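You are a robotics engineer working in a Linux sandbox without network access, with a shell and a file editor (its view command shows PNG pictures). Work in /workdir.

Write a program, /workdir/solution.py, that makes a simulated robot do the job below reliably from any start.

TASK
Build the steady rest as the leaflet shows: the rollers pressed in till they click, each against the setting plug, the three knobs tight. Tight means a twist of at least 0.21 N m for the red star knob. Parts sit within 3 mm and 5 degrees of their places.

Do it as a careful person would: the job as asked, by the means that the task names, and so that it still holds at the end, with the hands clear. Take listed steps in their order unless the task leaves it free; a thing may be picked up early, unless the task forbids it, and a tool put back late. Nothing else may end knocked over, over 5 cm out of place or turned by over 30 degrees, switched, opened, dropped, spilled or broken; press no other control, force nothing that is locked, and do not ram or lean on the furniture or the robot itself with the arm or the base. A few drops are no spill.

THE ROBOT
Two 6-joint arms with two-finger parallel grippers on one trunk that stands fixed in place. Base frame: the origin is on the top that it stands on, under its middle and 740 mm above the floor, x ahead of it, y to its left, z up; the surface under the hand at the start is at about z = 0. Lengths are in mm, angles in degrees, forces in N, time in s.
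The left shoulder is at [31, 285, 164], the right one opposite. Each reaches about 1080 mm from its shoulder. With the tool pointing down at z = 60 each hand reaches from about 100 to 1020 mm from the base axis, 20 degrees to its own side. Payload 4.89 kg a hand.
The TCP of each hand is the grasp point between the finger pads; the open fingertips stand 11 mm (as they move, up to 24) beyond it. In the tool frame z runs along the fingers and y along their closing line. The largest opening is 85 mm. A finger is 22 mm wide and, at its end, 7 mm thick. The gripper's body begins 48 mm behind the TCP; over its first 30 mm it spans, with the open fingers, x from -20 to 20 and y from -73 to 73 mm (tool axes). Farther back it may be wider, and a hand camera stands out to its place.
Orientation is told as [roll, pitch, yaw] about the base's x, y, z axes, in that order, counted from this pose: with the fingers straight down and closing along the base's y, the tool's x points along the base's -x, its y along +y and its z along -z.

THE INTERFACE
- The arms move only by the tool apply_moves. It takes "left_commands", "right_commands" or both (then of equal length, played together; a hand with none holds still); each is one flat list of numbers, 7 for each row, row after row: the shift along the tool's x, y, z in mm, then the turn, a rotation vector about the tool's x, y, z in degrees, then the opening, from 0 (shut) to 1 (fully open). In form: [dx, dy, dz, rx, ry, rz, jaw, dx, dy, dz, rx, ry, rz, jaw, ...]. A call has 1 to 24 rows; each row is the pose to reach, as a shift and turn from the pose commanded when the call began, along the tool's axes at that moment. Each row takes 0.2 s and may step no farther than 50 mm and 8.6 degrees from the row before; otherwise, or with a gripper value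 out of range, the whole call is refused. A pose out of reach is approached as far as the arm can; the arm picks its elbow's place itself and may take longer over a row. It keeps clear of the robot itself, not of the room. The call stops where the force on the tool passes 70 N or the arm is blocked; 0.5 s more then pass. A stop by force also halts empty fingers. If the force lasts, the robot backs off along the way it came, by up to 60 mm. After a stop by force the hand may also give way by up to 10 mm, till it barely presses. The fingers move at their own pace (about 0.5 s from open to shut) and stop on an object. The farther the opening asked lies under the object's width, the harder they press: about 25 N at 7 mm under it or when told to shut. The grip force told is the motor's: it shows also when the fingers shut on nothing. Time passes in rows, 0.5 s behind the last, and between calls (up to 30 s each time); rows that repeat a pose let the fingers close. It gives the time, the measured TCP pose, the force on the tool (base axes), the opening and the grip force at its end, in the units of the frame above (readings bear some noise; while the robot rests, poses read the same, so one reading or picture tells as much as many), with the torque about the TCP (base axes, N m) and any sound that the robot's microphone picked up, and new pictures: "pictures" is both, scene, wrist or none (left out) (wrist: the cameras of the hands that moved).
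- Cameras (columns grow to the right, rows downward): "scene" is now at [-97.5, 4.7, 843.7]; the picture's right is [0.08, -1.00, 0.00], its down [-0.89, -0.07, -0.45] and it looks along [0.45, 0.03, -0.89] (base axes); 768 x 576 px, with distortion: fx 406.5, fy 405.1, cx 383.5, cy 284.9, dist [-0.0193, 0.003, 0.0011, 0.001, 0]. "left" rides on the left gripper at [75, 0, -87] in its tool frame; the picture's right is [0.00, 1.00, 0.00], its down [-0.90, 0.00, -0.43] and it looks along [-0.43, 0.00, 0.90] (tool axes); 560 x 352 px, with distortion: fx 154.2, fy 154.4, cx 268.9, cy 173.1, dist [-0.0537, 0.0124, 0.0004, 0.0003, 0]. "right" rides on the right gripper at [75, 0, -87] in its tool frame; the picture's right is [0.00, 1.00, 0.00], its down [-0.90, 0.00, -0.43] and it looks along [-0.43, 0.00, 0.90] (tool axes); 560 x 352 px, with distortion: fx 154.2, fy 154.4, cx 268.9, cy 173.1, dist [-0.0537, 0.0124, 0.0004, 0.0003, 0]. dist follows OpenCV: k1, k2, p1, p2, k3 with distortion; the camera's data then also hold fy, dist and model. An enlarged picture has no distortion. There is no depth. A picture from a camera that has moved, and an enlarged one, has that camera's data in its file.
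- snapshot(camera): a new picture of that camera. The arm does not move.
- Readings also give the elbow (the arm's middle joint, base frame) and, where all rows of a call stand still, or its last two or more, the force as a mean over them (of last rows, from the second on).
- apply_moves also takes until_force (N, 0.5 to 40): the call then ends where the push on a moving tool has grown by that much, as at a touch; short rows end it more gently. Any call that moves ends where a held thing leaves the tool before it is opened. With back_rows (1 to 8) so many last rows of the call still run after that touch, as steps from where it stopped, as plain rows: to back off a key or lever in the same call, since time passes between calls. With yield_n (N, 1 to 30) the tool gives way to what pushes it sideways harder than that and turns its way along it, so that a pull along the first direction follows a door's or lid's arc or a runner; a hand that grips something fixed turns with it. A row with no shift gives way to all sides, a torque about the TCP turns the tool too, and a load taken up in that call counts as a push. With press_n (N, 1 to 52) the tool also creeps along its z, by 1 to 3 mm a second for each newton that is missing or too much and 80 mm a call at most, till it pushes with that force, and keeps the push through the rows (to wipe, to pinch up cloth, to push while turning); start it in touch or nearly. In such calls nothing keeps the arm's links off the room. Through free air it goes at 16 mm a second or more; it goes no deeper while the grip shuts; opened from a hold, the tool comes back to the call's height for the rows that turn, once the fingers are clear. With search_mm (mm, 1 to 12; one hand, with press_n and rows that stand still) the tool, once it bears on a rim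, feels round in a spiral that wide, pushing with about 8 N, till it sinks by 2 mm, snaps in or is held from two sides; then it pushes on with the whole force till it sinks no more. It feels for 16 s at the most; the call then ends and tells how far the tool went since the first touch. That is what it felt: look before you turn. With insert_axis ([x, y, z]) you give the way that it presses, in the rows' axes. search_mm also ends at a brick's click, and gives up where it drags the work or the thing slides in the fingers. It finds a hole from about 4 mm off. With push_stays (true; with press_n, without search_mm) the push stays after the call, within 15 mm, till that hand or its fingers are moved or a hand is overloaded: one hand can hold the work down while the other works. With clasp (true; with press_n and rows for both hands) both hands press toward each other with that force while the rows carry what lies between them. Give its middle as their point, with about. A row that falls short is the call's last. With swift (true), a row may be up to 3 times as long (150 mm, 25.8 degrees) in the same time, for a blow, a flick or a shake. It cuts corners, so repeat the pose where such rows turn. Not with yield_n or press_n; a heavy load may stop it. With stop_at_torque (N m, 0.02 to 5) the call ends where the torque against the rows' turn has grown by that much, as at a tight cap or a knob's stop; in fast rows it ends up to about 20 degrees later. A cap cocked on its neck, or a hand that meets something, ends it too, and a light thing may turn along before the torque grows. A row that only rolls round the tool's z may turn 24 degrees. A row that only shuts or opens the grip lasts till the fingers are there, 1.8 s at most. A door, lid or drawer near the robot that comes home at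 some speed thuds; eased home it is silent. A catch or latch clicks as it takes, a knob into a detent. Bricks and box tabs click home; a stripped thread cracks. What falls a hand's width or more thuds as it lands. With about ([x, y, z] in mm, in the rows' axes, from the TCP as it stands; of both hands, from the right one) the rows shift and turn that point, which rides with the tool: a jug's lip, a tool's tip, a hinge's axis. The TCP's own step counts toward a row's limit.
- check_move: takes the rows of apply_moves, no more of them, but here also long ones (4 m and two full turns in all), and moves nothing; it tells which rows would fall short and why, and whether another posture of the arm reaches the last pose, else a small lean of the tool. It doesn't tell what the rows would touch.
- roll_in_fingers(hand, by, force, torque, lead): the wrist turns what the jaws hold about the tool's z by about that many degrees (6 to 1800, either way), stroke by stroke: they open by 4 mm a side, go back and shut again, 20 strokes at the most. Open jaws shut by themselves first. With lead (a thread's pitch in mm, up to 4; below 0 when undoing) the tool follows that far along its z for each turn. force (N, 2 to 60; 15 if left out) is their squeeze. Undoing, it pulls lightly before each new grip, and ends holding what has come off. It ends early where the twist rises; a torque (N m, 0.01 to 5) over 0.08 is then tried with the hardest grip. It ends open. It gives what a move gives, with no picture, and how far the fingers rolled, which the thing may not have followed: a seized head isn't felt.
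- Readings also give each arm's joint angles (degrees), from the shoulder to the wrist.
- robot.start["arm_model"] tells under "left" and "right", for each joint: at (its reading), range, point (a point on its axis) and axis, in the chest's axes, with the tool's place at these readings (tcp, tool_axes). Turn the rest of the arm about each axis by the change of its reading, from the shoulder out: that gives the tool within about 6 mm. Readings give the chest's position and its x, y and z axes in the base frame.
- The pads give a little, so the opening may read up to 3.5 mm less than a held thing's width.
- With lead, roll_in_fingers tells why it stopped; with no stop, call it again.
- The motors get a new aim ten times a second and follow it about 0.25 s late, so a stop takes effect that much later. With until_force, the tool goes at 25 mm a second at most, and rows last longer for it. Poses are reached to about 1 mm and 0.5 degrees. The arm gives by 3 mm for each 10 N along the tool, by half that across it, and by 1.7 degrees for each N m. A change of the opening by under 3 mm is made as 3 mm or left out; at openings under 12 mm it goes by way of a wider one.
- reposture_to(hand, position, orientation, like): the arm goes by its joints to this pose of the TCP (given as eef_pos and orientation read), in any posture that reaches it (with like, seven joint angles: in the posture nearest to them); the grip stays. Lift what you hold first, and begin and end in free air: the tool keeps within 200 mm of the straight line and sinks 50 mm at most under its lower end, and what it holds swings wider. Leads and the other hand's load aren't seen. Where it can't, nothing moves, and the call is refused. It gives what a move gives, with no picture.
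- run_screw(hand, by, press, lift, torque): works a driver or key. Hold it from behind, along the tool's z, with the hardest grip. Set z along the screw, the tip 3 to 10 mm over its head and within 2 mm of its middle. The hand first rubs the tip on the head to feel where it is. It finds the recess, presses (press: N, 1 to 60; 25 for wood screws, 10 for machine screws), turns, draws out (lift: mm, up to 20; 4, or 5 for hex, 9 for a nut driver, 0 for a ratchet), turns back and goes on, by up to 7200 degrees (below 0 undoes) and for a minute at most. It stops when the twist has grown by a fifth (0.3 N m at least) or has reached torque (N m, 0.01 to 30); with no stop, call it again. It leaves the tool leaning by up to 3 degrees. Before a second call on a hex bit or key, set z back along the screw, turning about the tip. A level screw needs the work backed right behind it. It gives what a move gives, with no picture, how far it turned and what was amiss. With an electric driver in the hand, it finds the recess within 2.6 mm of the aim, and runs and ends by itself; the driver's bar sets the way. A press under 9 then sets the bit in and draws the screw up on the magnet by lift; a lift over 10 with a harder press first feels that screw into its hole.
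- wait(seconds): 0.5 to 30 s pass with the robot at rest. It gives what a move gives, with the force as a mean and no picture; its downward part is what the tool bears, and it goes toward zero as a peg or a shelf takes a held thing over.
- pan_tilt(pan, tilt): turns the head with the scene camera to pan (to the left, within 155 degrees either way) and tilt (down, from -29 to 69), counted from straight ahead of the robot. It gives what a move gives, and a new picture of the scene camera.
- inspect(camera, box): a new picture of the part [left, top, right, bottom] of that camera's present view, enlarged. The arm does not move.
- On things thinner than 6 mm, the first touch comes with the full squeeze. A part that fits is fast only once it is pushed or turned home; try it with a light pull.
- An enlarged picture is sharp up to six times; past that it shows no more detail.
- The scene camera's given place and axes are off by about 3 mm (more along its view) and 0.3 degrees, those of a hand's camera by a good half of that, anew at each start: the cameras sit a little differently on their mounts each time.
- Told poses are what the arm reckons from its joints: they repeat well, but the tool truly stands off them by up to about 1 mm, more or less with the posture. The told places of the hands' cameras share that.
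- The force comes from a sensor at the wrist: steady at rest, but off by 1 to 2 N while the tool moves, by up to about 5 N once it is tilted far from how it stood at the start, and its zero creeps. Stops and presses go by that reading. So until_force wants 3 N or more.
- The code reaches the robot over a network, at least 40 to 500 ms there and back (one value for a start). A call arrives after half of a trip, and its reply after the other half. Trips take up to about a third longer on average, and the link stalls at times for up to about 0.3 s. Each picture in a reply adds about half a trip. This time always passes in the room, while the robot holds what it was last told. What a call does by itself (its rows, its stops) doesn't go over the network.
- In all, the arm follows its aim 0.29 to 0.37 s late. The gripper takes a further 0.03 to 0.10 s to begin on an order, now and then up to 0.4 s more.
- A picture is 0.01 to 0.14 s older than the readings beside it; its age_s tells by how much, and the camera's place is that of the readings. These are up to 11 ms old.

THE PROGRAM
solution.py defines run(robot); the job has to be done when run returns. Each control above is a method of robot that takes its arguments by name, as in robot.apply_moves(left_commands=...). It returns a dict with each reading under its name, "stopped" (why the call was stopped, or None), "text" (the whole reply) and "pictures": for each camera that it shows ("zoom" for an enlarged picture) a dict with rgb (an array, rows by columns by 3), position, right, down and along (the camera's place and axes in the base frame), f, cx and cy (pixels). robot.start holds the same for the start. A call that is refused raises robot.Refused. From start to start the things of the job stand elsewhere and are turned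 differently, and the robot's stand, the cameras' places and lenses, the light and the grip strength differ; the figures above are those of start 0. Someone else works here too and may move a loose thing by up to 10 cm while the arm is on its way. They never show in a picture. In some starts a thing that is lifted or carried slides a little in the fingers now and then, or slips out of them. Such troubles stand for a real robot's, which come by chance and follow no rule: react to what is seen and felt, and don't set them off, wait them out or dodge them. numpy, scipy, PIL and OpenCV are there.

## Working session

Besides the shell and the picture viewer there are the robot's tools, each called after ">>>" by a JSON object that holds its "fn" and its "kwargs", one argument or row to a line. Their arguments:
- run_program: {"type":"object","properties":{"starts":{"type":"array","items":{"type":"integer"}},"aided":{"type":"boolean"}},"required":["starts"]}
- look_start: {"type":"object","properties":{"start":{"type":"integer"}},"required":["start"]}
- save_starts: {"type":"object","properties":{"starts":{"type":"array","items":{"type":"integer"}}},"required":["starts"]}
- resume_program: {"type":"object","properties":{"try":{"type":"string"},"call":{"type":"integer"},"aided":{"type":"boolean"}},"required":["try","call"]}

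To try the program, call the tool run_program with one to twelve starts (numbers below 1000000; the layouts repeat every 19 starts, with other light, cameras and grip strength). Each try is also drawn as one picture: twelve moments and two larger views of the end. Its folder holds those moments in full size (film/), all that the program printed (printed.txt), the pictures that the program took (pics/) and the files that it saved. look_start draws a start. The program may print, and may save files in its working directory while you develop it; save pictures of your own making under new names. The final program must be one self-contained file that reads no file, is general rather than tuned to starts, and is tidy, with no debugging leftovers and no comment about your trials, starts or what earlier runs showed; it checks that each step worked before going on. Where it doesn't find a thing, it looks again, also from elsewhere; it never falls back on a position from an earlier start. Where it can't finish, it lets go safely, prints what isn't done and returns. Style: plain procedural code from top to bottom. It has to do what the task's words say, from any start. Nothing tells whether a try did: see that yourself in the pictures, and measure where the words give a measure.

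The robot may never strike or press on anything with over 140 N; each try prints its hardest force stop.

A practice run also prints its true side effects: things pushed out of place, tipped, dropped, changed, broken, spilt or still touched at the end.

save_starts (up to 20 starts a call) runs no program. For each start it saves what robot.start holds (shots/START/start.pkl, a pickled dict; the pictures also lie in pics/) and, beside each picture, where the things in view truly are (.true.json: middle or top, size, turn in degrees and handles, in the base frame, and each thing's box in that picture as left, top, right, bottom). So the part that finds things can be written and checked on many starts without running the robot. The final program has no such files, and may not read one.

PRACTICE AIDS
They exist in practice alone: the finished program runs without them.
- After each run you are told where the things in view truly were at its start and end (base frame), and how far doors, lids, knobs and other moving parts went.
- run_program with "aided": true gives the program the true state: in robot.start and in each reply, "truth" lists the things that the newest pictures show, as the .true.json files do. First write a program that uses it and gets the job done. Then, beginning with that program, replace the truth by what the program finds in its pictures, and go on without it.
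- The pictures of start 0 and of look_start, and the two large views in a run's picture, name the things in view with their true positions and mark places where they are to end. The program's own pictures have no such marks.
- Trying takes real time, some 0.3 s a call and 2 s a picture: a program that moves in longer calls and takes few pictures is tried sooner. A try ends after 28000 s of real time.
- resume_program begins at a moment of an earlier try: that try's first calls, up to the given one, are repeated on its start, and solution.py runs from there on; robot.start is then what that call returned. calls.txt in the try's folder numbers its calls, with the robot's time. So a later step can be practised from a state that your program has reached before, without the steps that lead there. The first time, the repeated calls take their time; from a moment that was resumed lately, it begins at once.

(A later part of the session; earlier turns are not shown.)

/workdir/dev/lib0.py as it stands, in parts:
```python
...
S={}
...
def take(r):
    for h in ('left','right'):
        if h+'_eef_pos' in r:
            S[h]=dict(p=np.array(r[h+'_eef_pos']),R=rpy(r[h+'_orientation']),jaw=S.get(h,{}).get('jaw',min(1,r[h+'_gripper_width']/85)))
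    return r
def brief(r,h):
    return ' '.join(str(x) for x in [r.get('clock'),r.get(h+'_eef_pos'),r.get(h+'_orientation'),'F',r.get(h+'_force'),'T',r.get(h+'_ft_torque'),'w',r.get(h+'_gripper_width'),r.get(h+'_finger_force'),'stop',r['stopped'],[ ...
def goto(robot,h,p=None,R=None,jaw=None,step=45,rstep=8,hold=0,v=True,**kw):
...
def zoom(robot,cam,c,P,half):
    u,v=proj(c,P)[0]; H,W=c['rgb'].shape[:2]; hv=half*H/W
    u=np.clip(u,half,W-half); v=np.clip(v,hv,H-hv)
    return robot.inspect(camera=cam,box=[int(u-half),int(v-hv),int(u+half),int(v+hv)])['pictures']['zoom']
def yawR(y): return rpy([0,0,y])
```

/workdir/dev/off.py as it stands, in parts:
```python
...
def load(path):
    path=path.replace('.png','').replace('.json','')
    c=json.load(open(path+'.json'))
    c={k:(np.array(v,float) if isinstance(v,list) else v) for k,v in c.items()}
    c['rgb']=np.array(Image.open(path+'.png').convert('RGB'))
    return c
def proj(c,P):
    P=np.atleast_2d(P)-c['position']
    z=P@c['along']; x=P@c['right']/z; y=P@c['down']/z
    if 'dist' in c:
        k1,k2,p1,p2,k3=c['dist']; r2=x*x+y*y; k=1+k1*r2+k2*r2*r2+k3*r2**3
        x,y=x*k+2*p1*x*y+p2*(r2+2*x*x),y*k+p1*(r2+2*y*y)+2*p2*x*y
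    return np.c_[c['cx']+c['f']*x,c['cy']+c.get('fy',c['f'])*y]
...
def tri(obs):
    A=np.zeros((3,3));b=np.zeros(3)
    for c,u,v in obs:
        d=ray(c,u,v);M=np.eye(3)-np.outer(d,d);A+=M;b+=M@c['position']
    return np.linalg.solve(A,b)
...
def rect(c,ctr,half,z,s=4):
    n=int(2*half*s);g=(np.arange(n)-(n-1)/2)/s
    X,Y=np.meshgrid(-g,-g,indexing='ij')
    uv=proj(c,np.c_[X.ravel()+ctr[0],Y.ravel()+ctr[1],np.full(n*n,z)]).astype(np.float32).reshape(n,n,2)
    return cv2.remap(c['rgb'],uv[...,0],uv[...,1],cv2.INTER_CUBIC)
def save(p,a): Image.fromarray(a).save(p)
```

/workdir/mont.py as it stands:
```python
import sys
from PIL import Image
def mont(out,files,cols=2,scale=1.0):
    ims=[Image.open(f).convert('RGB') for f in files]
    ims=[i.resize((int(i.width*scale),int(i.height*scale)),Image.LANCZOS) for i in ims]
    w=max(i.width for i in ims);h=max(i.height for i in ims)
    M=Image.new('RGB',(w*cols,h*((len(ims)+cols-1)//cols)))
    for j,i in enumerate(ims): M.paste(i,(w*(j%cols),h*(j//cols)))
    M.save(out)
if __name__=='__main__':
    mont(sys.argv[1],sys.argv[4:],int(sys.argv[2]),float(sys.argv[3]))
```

```bash
cd /workdir; cut -c1-100 runs/004_start4/printed.txt | head -40; P=runs/004_start4/pics; ls $P/*zoom.png | wc -l; python3 mont.py view/a.png 4 0.8 $(ls $P/*zoom*.png | sed -n '1,16p');python3 mont.py view/b.png 3 1 $(ls $P/*zoom*.png | sed -n '17,29p')
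```

```text
goto left [450. 450. 340.] -> 1.9 [449.5, 450.2, 339.1] [-0.3, -0.1, 0.0] F [0.2, -0.6, 0.5] T [0.09
goto right [ 400. -150.  340.] -> 3.8 [399.3, -150.0, 339.4] [-0.1, -0.2, 0.0] F [0.1, -0.5, -0.1] T
5.2 [399.7, -150.1, 339.5] [0.0, 0.0, 0.0] F [0.1, -0.3, 0.1] T [0.04, 0.02, 0.0] w 85.1 0.1 stop No
6.6 [399.7, -150.2, 339.5] [0.0, 0.0, 0.0] F [0.1, -0.5, 0.0] T [0.07, 0.01, -0.01] w 85.1 0.0 stop 
8.0 [399.7, -150.1, 339.5] [0.0, 0.0, 0.0] F [0.2, -0.5, 0.0] T [0.08, 0.02, -0.01] w 85.1 0.1 stop 
goto right [400. 140. 220.] -> 10.4 [399.8, 140.6, 221.0] [-0.2, 0.0, 0.0] F [-0.3, -0.4, 0.1] T [0.
goto right [420. 140. 138.] -> 11.8 [420.6, 139.9, 137.6] [0.0, 0.1, 0.0] F [-0.3, 0.0, 0.1] T [0.0,
goto right [420. 140. 138.] -> 13.4 [420.5, 139.8, 137.8] [0.0, 0.0, 0.0] F [-0.1, 0.0, 0.0] T [-0.0
goto right [390.  88. 138.] -> 17.1 [389.1, 88.0, 138.0] [0.3, 0.1, -60.0] F [-0.6, 0.0, -0.3] T [0.
goto right [390.  88. 138.] -> 18.8 [390.3, 88.3, 138.2] [0.3, 0.1, -59.9] F [-0.5, -0.4, -0.2] T [0
goto right [334.6  85.6 138. ] -> 22.3 [335.0, 85.9, 137.9] [-0.2, -0.6, -115.1] F [-0.3, -0.3, -0.3
goto right [334.6  85.6 138. ] -> 23.9 [334.9, 85.8, 138.0] [-0.1, 0.2, -115.0] F [0.0, -0.3, -0.3] 
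goto right [420. 140. 138.] -> 29.0 [419.3, 139.4, 138.5] [-0.2, -0.1, 0.2] F [-0.9, -0.4, 0.0] T [0
goto right [420. 140. 138.] -> 30.8 [420.3, 140.3, 138.1] [0.3, -0.1, 0.0] F [-0.6, -0.2, 0.1] T [-0
goto right [390. 192. 138.] -> 34.2 [389.9, 192.4, 138.2] [0.0, 0.4, 59.8] F [-0.4, -0.7, -0.2] T [0
goto right [390. 192. 138.] -> 35.8 [390.1, 192.3, 138.1] [-0.1, -0.4, 60.2] F [-0.6, -0.5, 0.1] T [
goto right [330. 192. 138.] -> 39.3 [329.8, 191.5, 137.6] [0.1, -0.1, 119.7] F [0.0, -0.1, -0.2] T [
goto right [330. 192. 138.] -> 41.0 [330.0, 192.3, 138.7] [0.1, -0.1, 120.0] F [0.0, 0.0, -0.4] T [0
goto right [300. 140. 138.] -> 44.5 [300.7, 139.5, 138.1] [0.1, 0.0, -179.8] F [-0.1, -0.2, -0.4] T 
goto right [300. 140. 138.] -> 46.1 [299.4, 140.3, 137.9] [0.2, 0.0, -179.9] F [-0.1, -0.1, -0.5] T 
goto right [312.5 222.3 110.7] -> 49.7 [312.4, 221.6, 110.7] [-0.2, 20.1, 120.0] F [-0.5, -0.1, 0.2]
goto right [312.5 222.3 110.7] -> 51.3 [313.4, 222.7, 110.8] [-0.1, 20.0, 119.6] F [-0.7, -0.4, 0.0]
goto right [351.1 155.4 151.7] -> 54.5 [351.0, 155.9, 151.8] [-0.1, -20.2, 120.1] F [-0.3, -0.2, -0.
goto right [351.1 155.4 151.7] -> 56.1 [351.3, 154.8, 151.5] [0.0, -20.1, 120.1] F [-0.2, -0.2, -0.4
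goto right [296.5 172.6 131.2] -> 58.9 [296.6, 172.3, 131.2] [-19.8, 0.0, 119.9] F [-0.1, -0.8, -0.8
goto right [296.5 172.6 131.2] -> 60.5 [296.3, 173.3, 130.8] [-19.8, 0.0, 120.0] F [0.0, -0.8, -0.5]
goto right [387.5 230.9  98. ] -> 63.0 [388.1, 231.0, 98.1] [0.1, 0.3, 120.0] F [-0.4, -0.5, -0.8] T
goto right [387.5 230.9  98. ] -> 64.6 [386.5, 230.6, 98.3] [-0.4, -0.3, 120.0] F [-0.3, -0.1, -0.3]
goto right [421.7 221.8  98. ] -> 68.9 [422.1, 221.8, 97.9] [-0.1, 0.0, 29.9] F [-0.3, -0.2, -0.2] T
goto right [421.7 221.8  98. ] -> 70.5 [421.9, 221.9, 98.0] [-0.1, 0.0, 30.0] F [-0.4, -0.2, -0.3] T
goto right [305. 140.  98.] -> 73.4 [304.8, 140.0, 98.3] [-0.1, 0.0, 0.2] F [-1.0, -0.3, 0.0] T [0.0
goto right [305. 140.  98.] -> 75.1 [305.6, 140.0, 98.1] [0.0, 0.3, 0.2] F [-0.2, -0.2, -0.2] T [0.0
goto right [280. 165.  98.] -> 79.5 [279.6, 164.7, 98.1] [-0.1, -0.1, 89.9] F [0.2, -0.4, 0.0] T [0.
goto right [280. 165.  98.] -> 81.2 [279.6, 164.7, 98.2] [-0.1, -0.1, 89.7] F [0.1, -0.5, -0.1] T [0
goto right [421.7  83.2  98. ] -> 84.7 [422.7, 84.2, 98.0] [0.1, 0.0, 30.1] F [-0.2, -0.4, -0.3] T [
goto right [421.7  83.2  98. ] -> 86.5 [421.4, 82.8, 98.2] [0.1, 0.0, 30.2] F [-0.4, -0.2, -0.4] T [
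goto right [412.5  49.1  98. ] -> 90.8 [412.4, 49.2, 98.1] [0.0, -0.1, -60.1] F [-0.4, 0.1, -0.3] T 
goto right [412.5  49.1  98. ] -> 92.4 [412.4, 49.1, 98.1] [0.0, -0.1, -60.0] F [-0.4, 0.1, -0.5] T 
goto right [300.  50. 160.] -> 95.9 [299.5, 50.2, 160.1] [0.0, 0.0, 0.0] F [-0.1, -0.7, 0.0] T [0.08
goto right [375. 307.  80.] -> 98.3 [375.9, 306.6, 79.0] [-0.3, 0.1, -0.1] F [0.0, -0.5, 0.0] T [0.0
29
```

View /workdir/view/a.png

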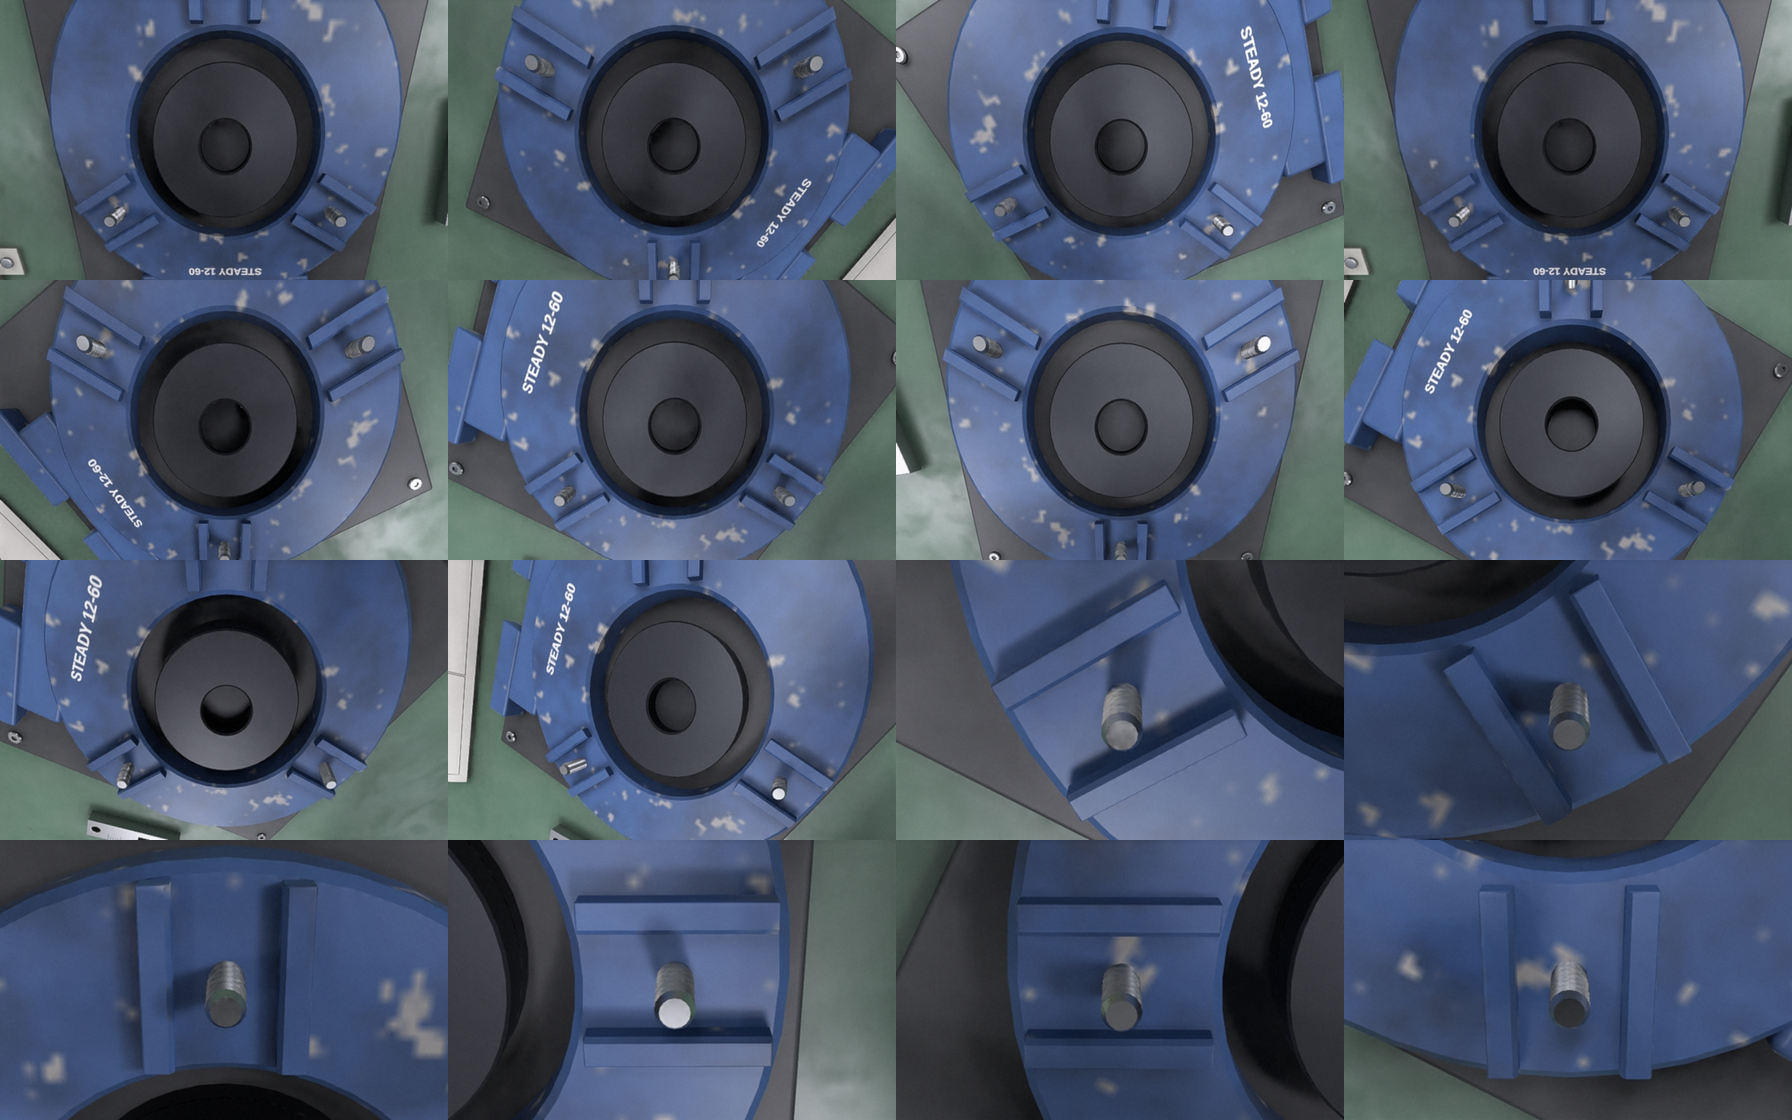

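View /workdir/view/b.png

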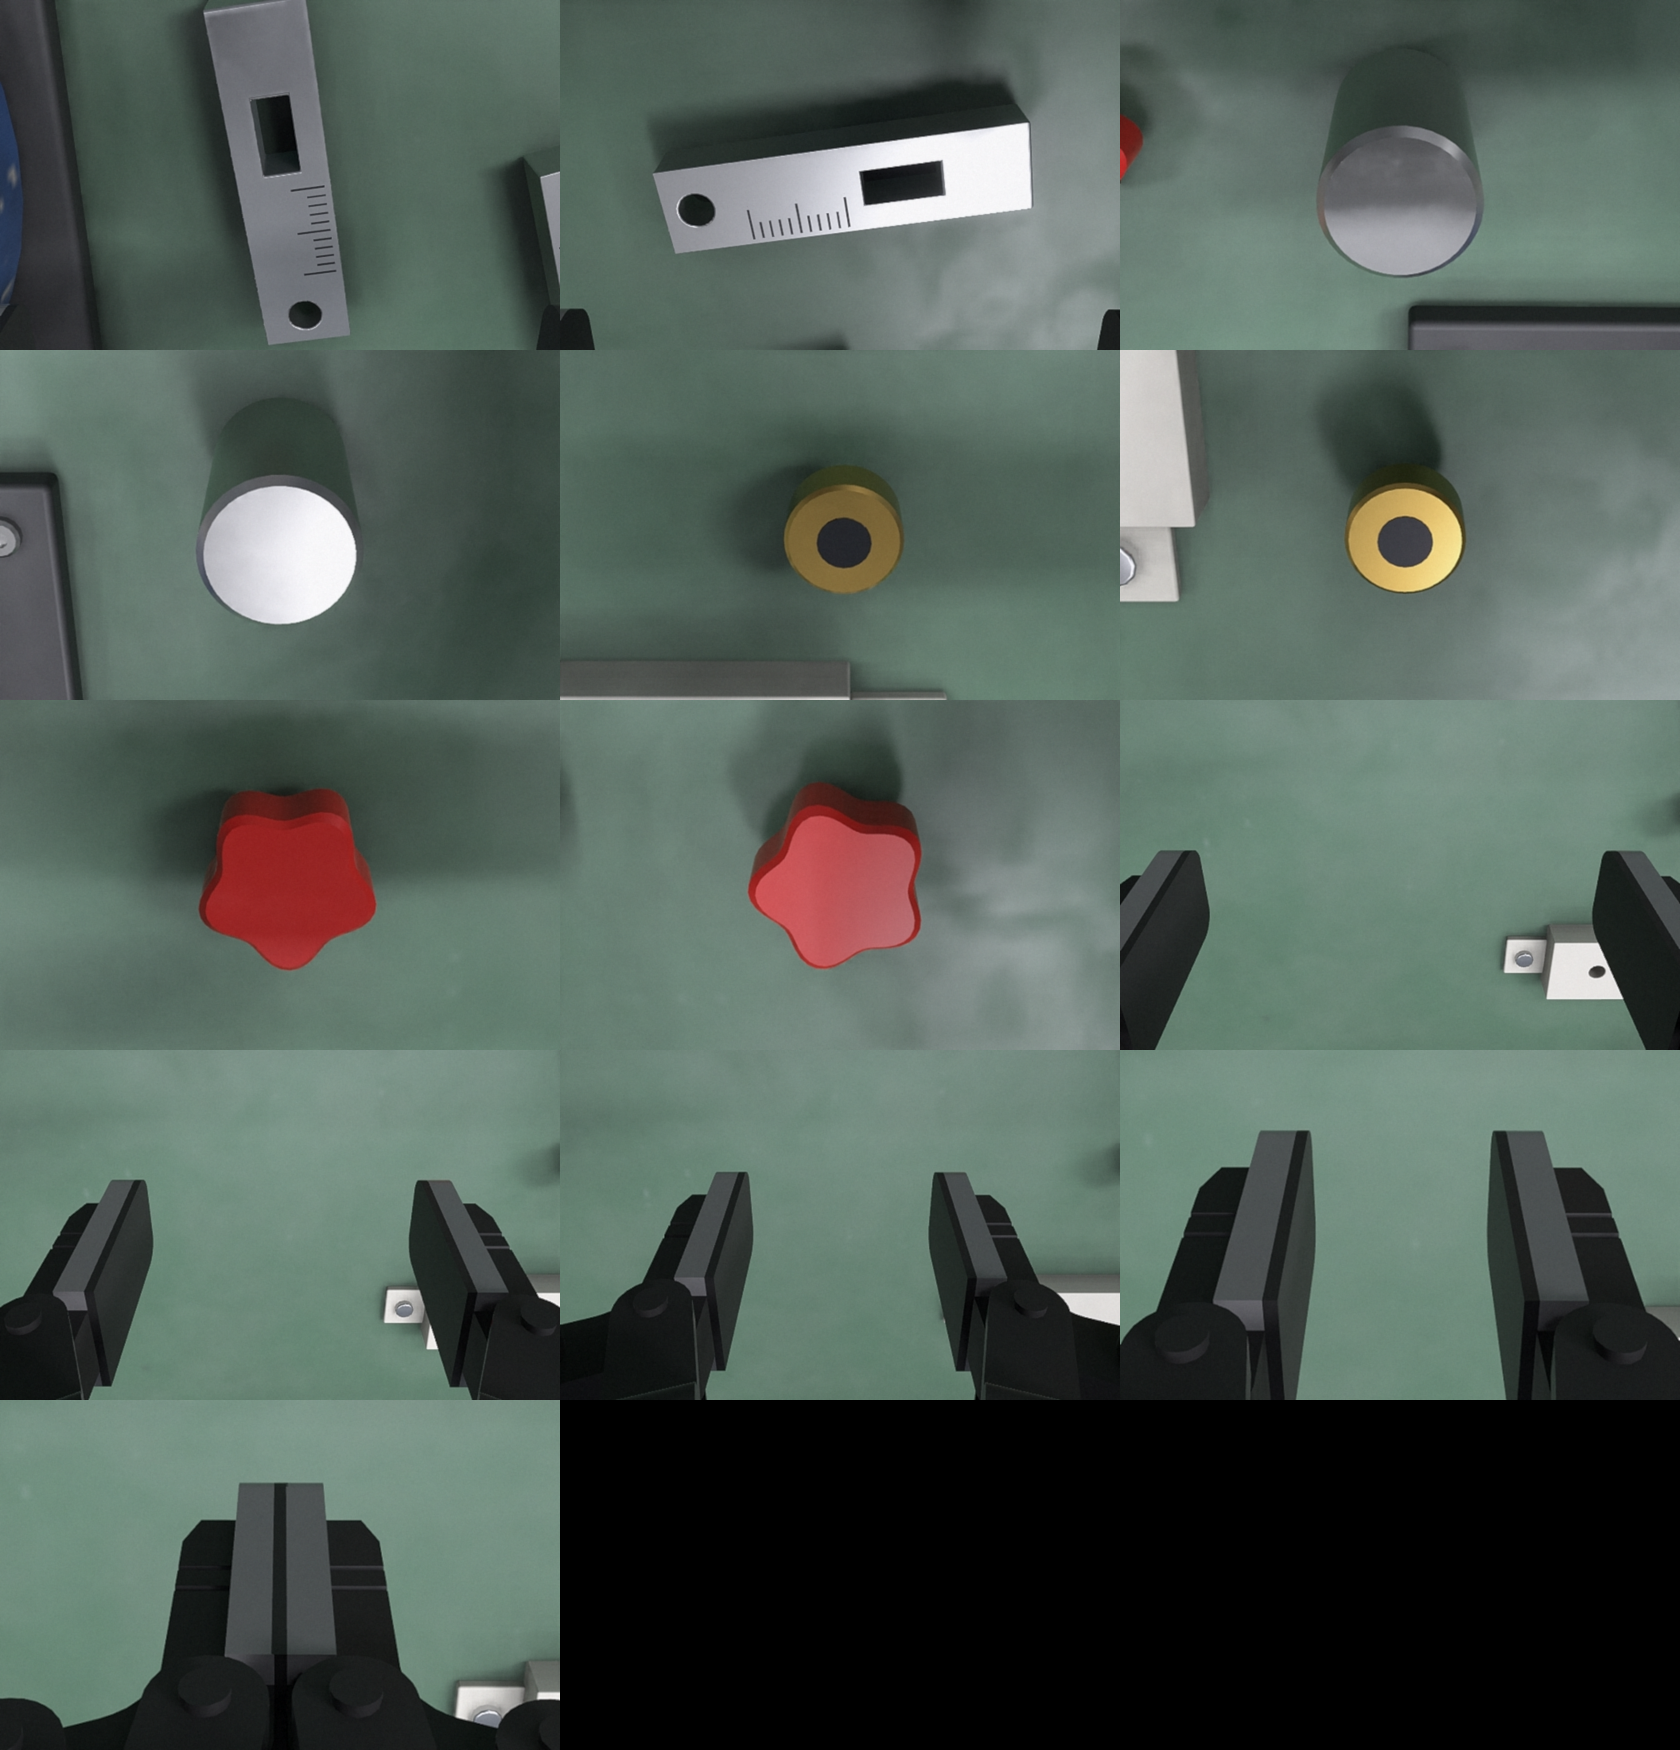

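```bash
cd /workdir/dev; cat > m1.py <<'E'
from off import *
from scipy.optimize import least_squares
Z=[load(f) for f in sorted(glob.glob('../runs/004_start4/pics/*zoom.png'))]
def m(i,u,v): # montage coords -> view
    return Z[i],(u-448*(i%4))/.8,(v-280*(i//4))/.8
print('stud60',tri([m(10,1121,735),m(11,1571,735),m(0,341,220),m(1,534,62),m(6,988,344) if 0 else m(5,564,501)]))
print('stud180',tri([m(12,227,1011),m(13,675,1013),m(4,360,344),m(6,1263,344) if 0 else m(5,788,500),m(8,331,784),m(7,1699,486)]))
print('stud-60',tri([m(14,1120,1011),m(15,1571,1010),m(0,110,220)]))
print('socket',tri([m(0,225,145),m(1,674,145),m(2,1121,145),m(4,225,425),m(5,674,425),m(6,1121,425),m(7,1571,423),m(8,226,709),m(9,672,706)]))
print('rail corner',tri([m(12,144,1073),m(13,584,1066)]),tri([m(12,143,1073),m(13,577,903)]),tri([m(12,309,1073),m(13,577,903)]),tri([m(12,309,1073),m(13,584,1066)]))
save('../view/a.png',np.vstack([np.hstack([rect(Z[i],(360,140),110,z,3.5) for i in (0,6)]) for z in (24,)]))
E
python3 m1.py
```

```text
stud60 [371.37675978 164.32579887 174.91777674]
stud180 [280.08046012 139.69512729  52.469707  ]
stud-60 [400.07265726  70.51743302  50.75268715]
socket [359.88022143 139.77470538  27.97089285]
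rail corner [285.7946696  131.2029533   84.92101717] [298.71655336 122.04899199  40.07377877] [308.2042471  146.19929552   6.51383656] [299.79220245 158.48306855  37.69732999]
```

View /workdir/view/a.png

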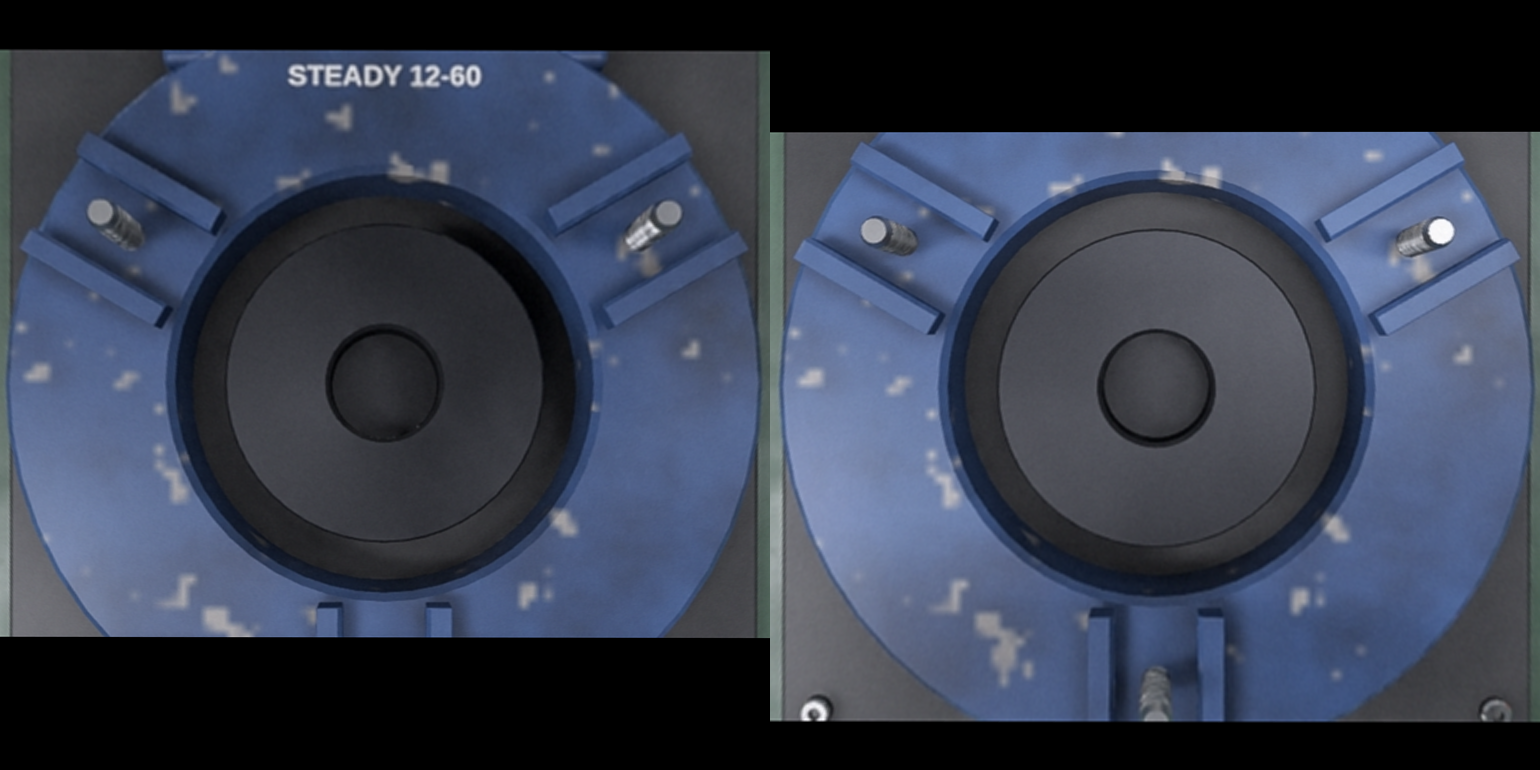

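```bash
cd /workdir/dev; cat > ef.py <<'E'
from off import *
from scipy.spatial.transform import Rotation as Rot
def circle(r,z,n=60,c=(0,0),a0=0,a1=360):
    a=np.radians(a0+(np.arange(n)+.5)*(a1-a0)/n)
    return np.c_[c[0]+r*np.cos(a),c[1]+r*np.sin(a),np.full(n,z),-np.sin(a),np.cos(a),0*a]
def line(a,b,n):
    a,b=np.array(a,float),np.array(b,float);t=(np.arange(n)+.5)/n
    return np.c_[a+np.outer(t,b-a),np.tile((b-a)/np.linalg.norm(b-a),(n,1))]
def place(E,p,R):
    return np.c_[E[:,:3]@R.T+p,E[:,3:]@R.T]
def Rz(a): return Rot.from_euler('z',a,degrees=True).as_matrix()
CAMAX=np.array([[0,1,0],[-0.9023,0,-0.4311],[-0.4311,0,0.9023]])
def corr(c,m):
    A=np.array([c['right'],c['down'],c['along']]); Rt=A.T@CAMAX
    A2=A@Rot.from_rotvec(Rt@m[3:6],degrees=True).as_matrix().T
    return dict(c,position=c['position']+Rt@m[:3],right=A2[0],down=A2[1],along=A2[2])
def fit(pics,model,x0,sig,spans,dbg=None,noise=.35):
    x0=np.array(x0,float);x=x0.copy();sig=np.array(sig,float)
    imgs=[cv2.GaussianBlur(p['rgb'].astype(np.float32),(0,0),.7) for p in pics]
    def pix(x,t=0): return [proj(c,E[:,:3]+t*E[:,3:]) for c,E in model(x)]
    for span in spans:
        U=pix(x);V=pix(x,.1);N=[];O=[];W=[]
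        s=np.arange(-span-1,span+1.01,.5)
        for im,u,v in zip(imgs,U,V):
            t=v-u;t/=np.linalg.norm(t,axis=1)[:,None];n=np.c_[-t[:,1],t[:,0]]
            pr=0
            for k in (-2,0,2):
                g=((u+k*t)[:,None]+s[None,:,None]*n[:,None]).astype(np.float32)
                pr=pr+cv2.remap(im,g[...,0],g[...,1],cv2.INTER_LINEAR,borderMode=cv2.BORDER_REPLICATE)/3
            G=np.linalg.norm(pr[:,2:]-pr[:,:-2],axis=2);ss=s[1:-1]
            mid=G[:,1:-1];pk=(mid>=G[:,:-2])&(mid>G[:,2:])
            sc=np.where(pk,np.sqrt(mid)*np.exp(-.5*(ss[1:-1]/(.6*span))**2),0);j=sc.argmax(1)+1;i=np.arange(len(u))
            a,b,c=G[i,j-1],G[i,j],G[i,j+1]
            o=ss[j]+.25*(a-c)/np.minimum(a-2*b+c,-1e-6)*(sc.max(1)>0)
            ins=(u>span+2).all(1)&(u<np.array(im.shape[1::-1])-span-3).all(1)
            N.append(n);O.append(o);W.append(ins*(sc.max(1)>0)*b*b/(b*b+36))
        u0=np.vstack(U);n=np.vstack(N);o=np.concatenate(O);w=np.concatenate(W)
        J=np.zeros((len(o),len(x)))
        for k in range(len(x)):
            d=x.copy();d[k]+=.01;J[:,k]=((np.vstack(pix(d))-u0)*n).sum(1)/.01
        dx=np.zeros(len(x))
        for it in range(8):
            r=o-J@dx;sc=max(noise,span*.25 if it>1 else span*.6)
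            ww=w/(1+(r/sc)**2)**2/(2*sc)**2
            H=J.T@(J*ww[:,None])+np.diag(1/sig**2)
            dx=np.linalg.solve(H,J.T@(ww*o)+(x0-x)/sig**2)
        x+=dx
    r=o-J@dx
    good=(np.abs(r)<1)&(w>.3)
    return x,np.sqrt(np.diag(np.linalg.inv(H))),r,w,good
def draw(pics,model,x,good=None,s=2):
    out=[];k=0
    for p,(c,E) in zip(pics,model(x)):
        im=cv2.resize(p['rgb'],None,fx=s,fy=s,interpolation=cv2.INTER_CUBIC)
        for u in proj(c,E[:,:3]):
            if abs(u).max()<2000: cv2.circle(im,tuple(int(round(16*((a+.5)*s-.5))) for a in u),14,(0,255,0) if good is None or good[k] else (255,0,0),-1,cv2.LINE_AA,4)
            k+=1
        out.append(im)
    return out
def grid(ims,cols):
    h=max(i.shape[0] for i in ims);w=max(i.shape[1] for i in ims)
    M=np.zeros((h*((len(ims)+cols-1)//cols),w*cols,3),np.uint8)
    for j,i in enumerate(ims): M[h*(j//cols):h*(j//cols)+i.shape[0],w*(j%cols):w*(j%cols)+i.shape[1]]=i
    return M
E
cat > m2.py <<'E'
from ef import *
Z=[load(f) for f in sorted(glob.glob('../runs/004_start4/pics/*zoom.png'))][:16]
P0=dict(x=360,y=140,yaw=0,zt=28,ri=60.5,ro=104,zh=28,rh=44,rs=16.5,zr=34,r0=60.5,r1=102,y0=12,y1=18,st=80,zs=52,sr=3.1,mx=0,my=0,mz=0,ax=0,ay=0,az=0)
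K=list(P0)
def model(x):
    p=dict(zip(K,x))
    E=[circle(p['ri'],p['zt'],90),circle(p['ro'],p['zt'],120,a0=35,a1=325),circle(p['rh'],p['zh']),circle(p['rs'],p['zh'],30)]
    for a in (60,180,300):
        e=[circle(p['sr'],p['zs'],16,(p['st'],0))]
        for s in (1,-1):
            for y in (p['y0'],p['y1']): e.append(line((62,s*y,p['zr']),(100,s*y,p['zr']),15))
            for r in (p['r0'],p['r1']): e.append(line((r,s*13,p['zr']),(r,s*17,p['zr']),3))
        E.append(place(np.vstack(e),0,Rz(a)))
    E=place(np.vstack(E),[p['x'],p['y'],0],Rz(p['yaw']))
    return [(corr(c,x[-6:]),E) for c in Z]
x,sd,r,w,good=fit(Z,model,list(P0.values()),[3]*(len(K)-6)+[1.5]*3+[.2]*3,[6,6,4,4,3,3,2,2,2,2])
for k,a,b in zip(K,x,sd): print(k,round(a,2),round(b,2),end=' | ')
print(good.sum()/(w>0).sum(),np.median(np.abs(r[w>.3])))
d=draw(Z,model,x,good,1.6)
save('../view/a.png',grid([d[i] for i in (1,9,10,13)],2))
E
python3 m2.py
```

```text
x 359.79 0.01 | y 139.89 0.01 | yaw -0.04 0.01 | zt 31.93 0.09 | ri 59.88 0.02 | ro 102.43 0.03 | zh 31.52 0.11 | rh 43.19 0.02 | rs 16.29 0.03 | zr 38.68 0.08 | r0 60.09 0.03 | r1 100.91 0.05 | y0 12.38 0.02 | y1 17.8 0.02 | st 79.99 0.04 | zs 53.13 0.11 | sr 2.95 0.02 | mx -0.07 0.09 | my 0.01 0.06 | mz 0.1 0.09 | ax 0.1 0.02 | ay 0.07 0.03 | az -0.03 0.01 | 0.8985980410985213 0.21808113308167837
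```

View /workdir/view/a.png

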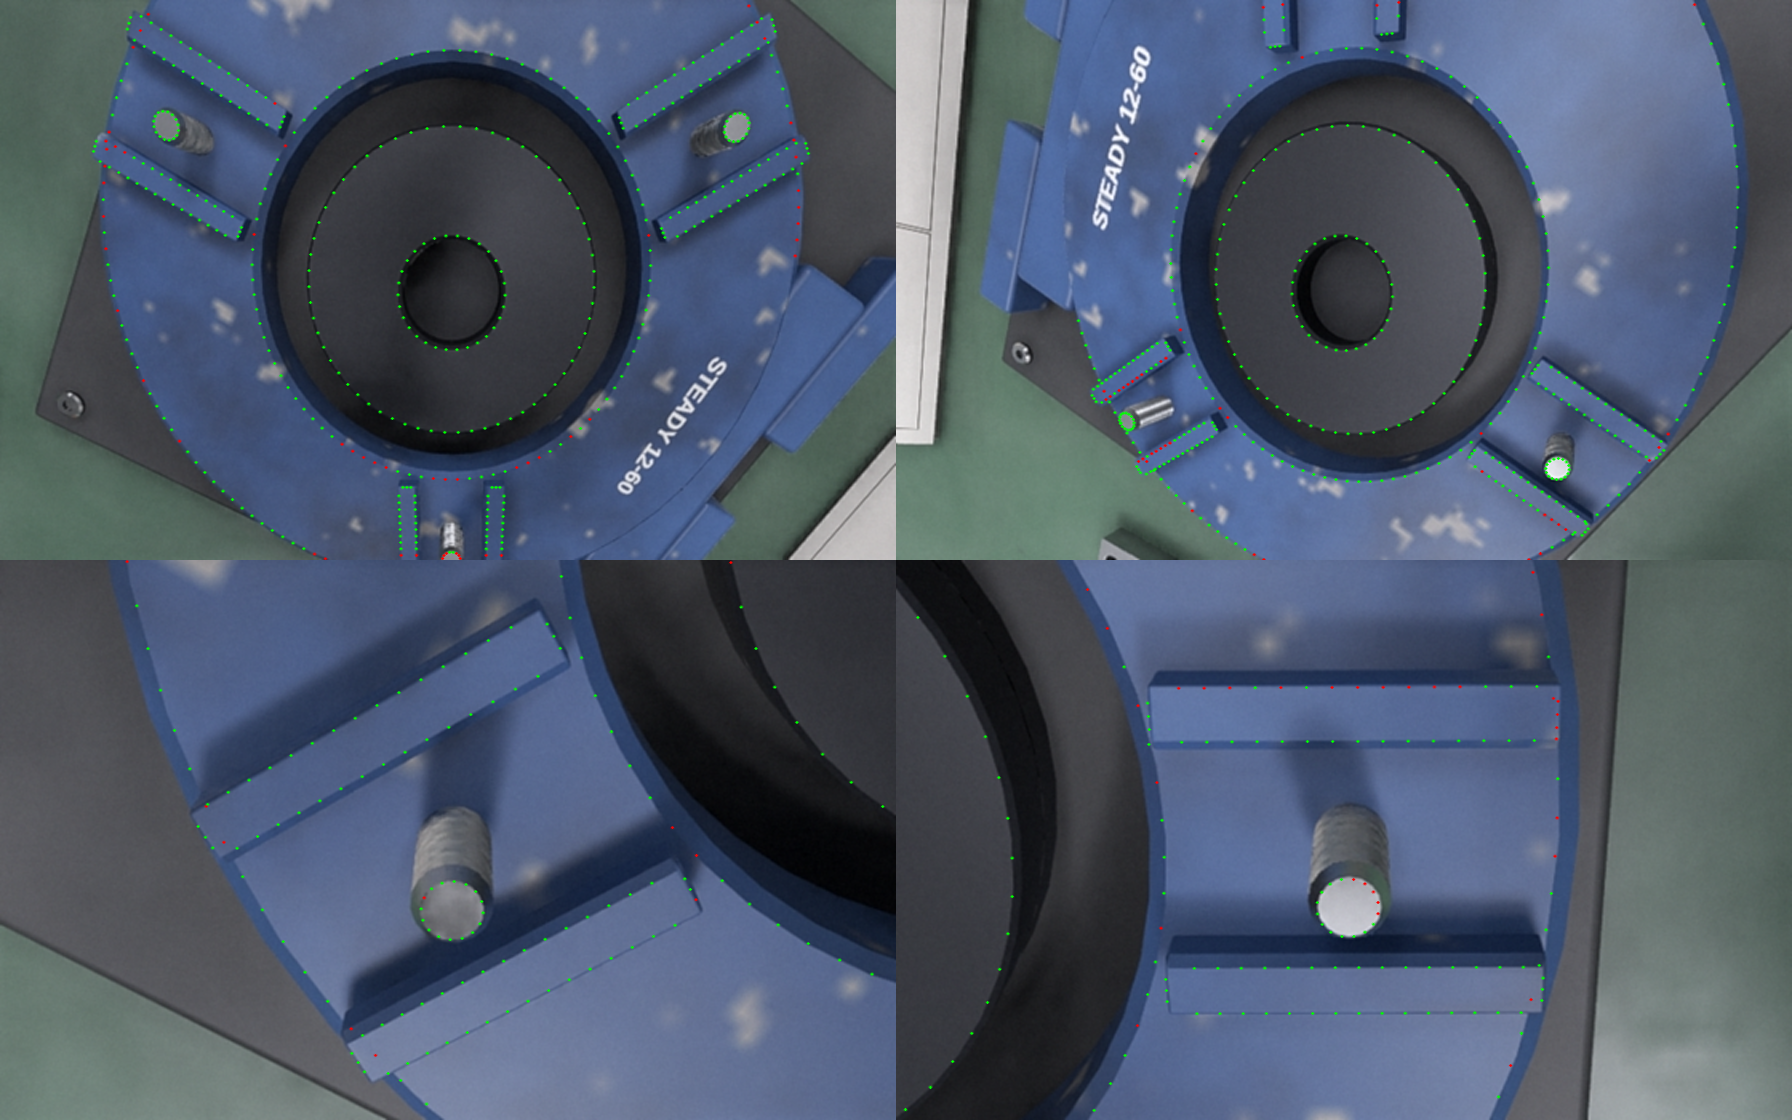

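```bash
cd /workdir/dev; cat > m3.py <<'E'
from ef import *
Z=[load(f) for f in sorted(glob.glob('../runs/004_start4/pics/*zoom.png'))][16:]
mount=np.array([-.07,0,.1,.1,.07,-.03])
Z=[corr(c,mount) for c in Z]
def rectangle(x0,x1,y,z,n,m): return np.vstack([line((x0,y,z),(x1,y,z),n),line((x0,-y,z),(x1,-y,z),n),line((x0,-y,z),(x0,y,z),m),line((x1,-y,z),(x1,y,z),m)])
def go(pics,P0,f,sig=3):
    K=list(P0)
    def model(x):
        p=dict(zip(K,x));E=place(f(p),[p['x'],p['y'],p['z']],Rz(p.get('yaw',0)))
        return [(c,E) for c in pics]
    x,sd,r,w,good=fit(pics,model,list(P0.values()),[sig]*len(K),[12,12,8,8,6,4,4,3,3,2,2,2,2])
    for k,a,b in zip(K,x,sd): print(k,round(a,2),end=' | ')
    print(good.mean())
    return draw(pics,model,x,good,1)
d=go(Z[0:2],dict(x=370,y=307,z=14,yaw=-172,L=44,W=11,hx=-35,hr=4.2,s0=5,s1=24,sw=4.5),lambda p:np.vstack([rectangle(-p['L'],p['L'],p['W'],0,30,10),rectangle(p['s0'],p['s1'],p['sw'],0,10,6),circle(p['hr'],0,20,(p['hx'],0))]))
d+=go(Z[2:4],dict(x=197,y=23,z=52,r=13.5,r2=15,c=1.5),lambda p:np.vstack([circle(p['r'],0),circle(p['r2'],-p['c'])]))
d+=go(Z[4:6],dict(x=390,y=-51,z=24,r=10,r2=5,c=0),lambda p:np.vstack([circle(p['r'],0),circle(p['r2'],p['c'])]))
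def star(p):
    a=np.radians(np.arange(90)*4.);
    f=lambda a:(p['r']+p['a']*np.cos(5*a)+p['b']*np.cos(10*a))[:,None]*np.c_[np.cos(a),np.sin(a),0*a]
    t=f(a+.001)-f(a);return np.c_[f(a),t/np.linalg.norm(t,axis=1)[:,None]]
d+=go(Z[6:8],dict(x=292,y=-123,z=24,yaw=-160+18,r=12.3,a=1.3,b=0),star,5)
save('../view/a.png',grid(d,3))
E
python3 m3.py
```

```text
x 370.4 | y 306.94 | z 13.83 | yaw -171.78 | L 43.74 | W 10.93 | hx -35.74 | hr 4.29 | s0 4.21 | s1 23.66 | sw 4.46 | 0.9621212121212122
x 197.36 | y 23.02 | z 51.61 | r 13.56 | r2 14.74 | c 2.53 | 0.6208333333333333
x 389.78 | y -51.23 | z 23.85 | r 10.23 | r2 5.01 | c 0.14 | 0.9583333333333334
x 292.27 | y -122.57 | z 23.98 | yaw -141.87 | r 14.05 | a 1.68 | b 0.01 | 0.7111111111111111
```

View /workdir/view/a.png

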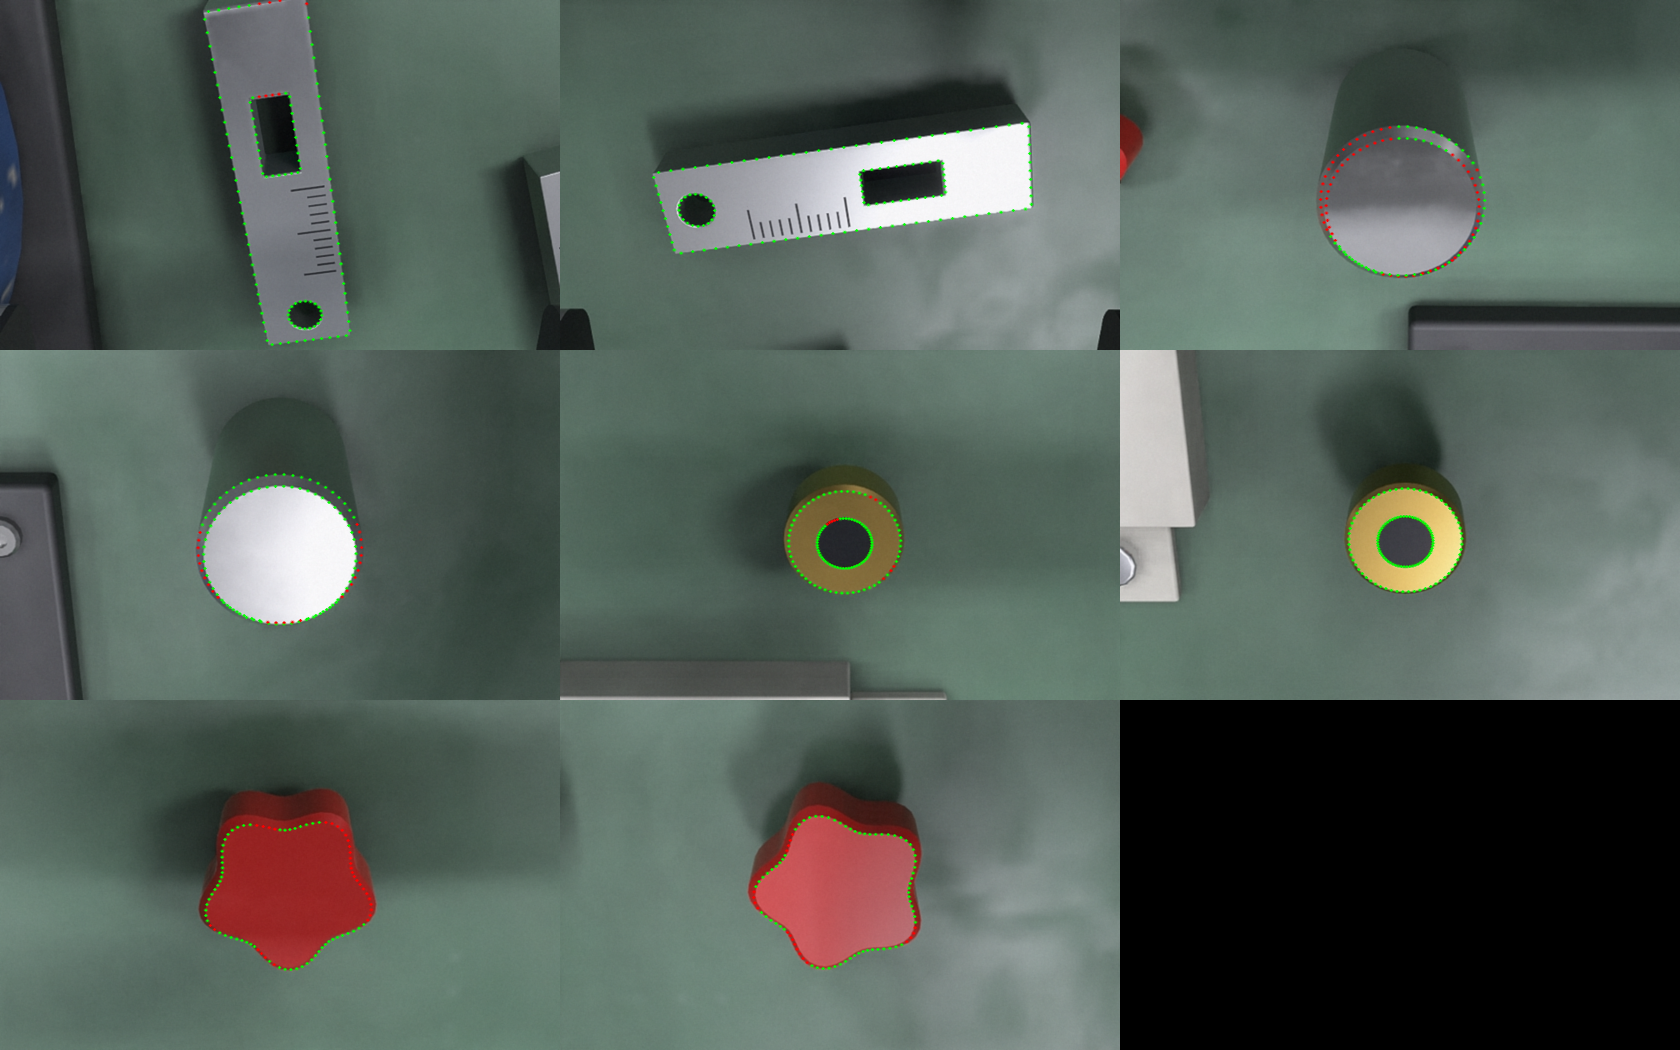

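```bash
cd /workdir; cat > dev/lib1.py <<'E'
def Rz(a): return Rot.from_euler('z',a,degrees=True).as_matrix()
def fine(robot,h,p,R):
    r=goto(robot,h,p,R,v=False,hold=1)
    return goto(robot,h,p,R,hold=1)
def grip(robot,h,w):
    S[h]['jaw']=w/85
    r=take(robot.apply_moves(**{h+'_commands':[0,0,0,0,0,0,w/85]*3}))
    print('grip',w,brief(r,h)); return r
def rel(robot,h,d,step=45,**kw): return goto(robot,h,S[h]['p']+d,S[h]['R'],step=step,**kw)
def pick(robot,h,xy,yaw,z,w):
    goto(robot,h,[*xy,130],yawR(yaw),jaw=(w+20)/85,v=False)
    fine(robot,h,[*xy,z+30],yawR(yaw))
    goto(robot,h,[*xy,z],yawR(yaw),step=10,until_force=8)
    grip(robot,h,0)
    rel(robot,h,[0,0,130-z],step=30)
def shot(robot,h,dz=25,half=46):
    c=robot.snapshot(camera=h)['pictures'][h]
    zoom(robot,h,c,S[h]['p']+S[h]['R'][:,2]*dz,half)
def still(robot,h,n,**kw):
    r=take(robot.apply_moves(**{h+'_commands':[0,0,0,0,0,0,S[h]['jaw']]*n},**kw)); print('still',kw,brief(r,h)); return r
E
cat > dev/t.py <<'E'
def run(robot):
    take(robot.start)
    sc=robot.start['pictures']['scene']
    goto(robot,'left',[450,450,340])
    goto(robot,'right',[400,-150,340])
    C=np.array([359.8,139.9,0])
    h='right'
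    pick(robot,h,[197.3,23],180-45,52,30)
    shot(robot,h)
    goto(robot,h,C+[0,0,130],yawR(90))
    fine(robot,h,C+[0,0,52+32+4],yawR(90))
    shot(robot,h)
    rel(robot,h,[0,0,-30],step=2,until_force=6)
    grip(robot,h,45)
    rel(robot,h,[0,0,70])
    goto(robot,h,[300,-200,200],yawR(0))
    zoom(robot,'scene',sc,C+[0,0,30],64)
    h='left'
    for (x,y,a),d in (((370.4,306.9,-171.8),180),((406,391,18),60),((148,256,-98),-60)):
        u=Rz(a)[:,0]
        yaw=(a-180+180)%360-180; yaw2=(d-180+180)%360-180
        if d==60: yaw=-162
        if d==-60: yaw,yaw2=-98,-60
        pick(robot,h,np.array([x,y])-18*u[:2],yaw,25,22)
        T=C+Rz(d)[:,0]*48
        goto(robot,h,T+[0,0,130],yawR(yaw2))
        fine(robot,h,T+[0,0,25+53+4],yawR(yaw2))
        shot(robot,h,half=80)
        rel(robot,h,[0,0,-30],step=2,until_force=6)
        grip(robot,h,36)
        rel(robot,h,[0,0,70])
    goto(robot,h,[400,450,200],yawR(0))
    zoom(robot,'scene',sc,C+[0,0,30],64)
    h='right'
    for xy,d in (((389.8,-51.2),180),((357,-134),60),((543,-128),-60)):
        pick(robot,h,xy,0,34,22)
        yaw2={180:0,60:60,-60:120}[d]
        T=C+Rz(d)[:,0]*30
        goto(robot,h,T+[0,0,130],yawR(yaw2))
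        fine(robot,h,T+[0,0,34+46+3],yawR(yaw2))
        shot(robot,h)
        rel(robot,h,[0,0,-16],step=1,until_force=5)
        still(robot,h,5,press_n=25,search_mm=3)
        shot(robot,h)
        still(robot,h,5,press_n=2)
        rel(robot,h,-Rz(d)[:,0]*8,step=.5,until_force=4)
        grip(robot,h,34)
        shot(robot,h)
        rel(robot,h,[0,0,70])
    goto(robot,h,[300,-200,200],yawR(0))
    zoom(robot,'scene',sc,C+[0,0,30],64)
E
cat dev/lib0.py dev/lib1.py dev/t.py > solution.py
```

```text
(no output)
```

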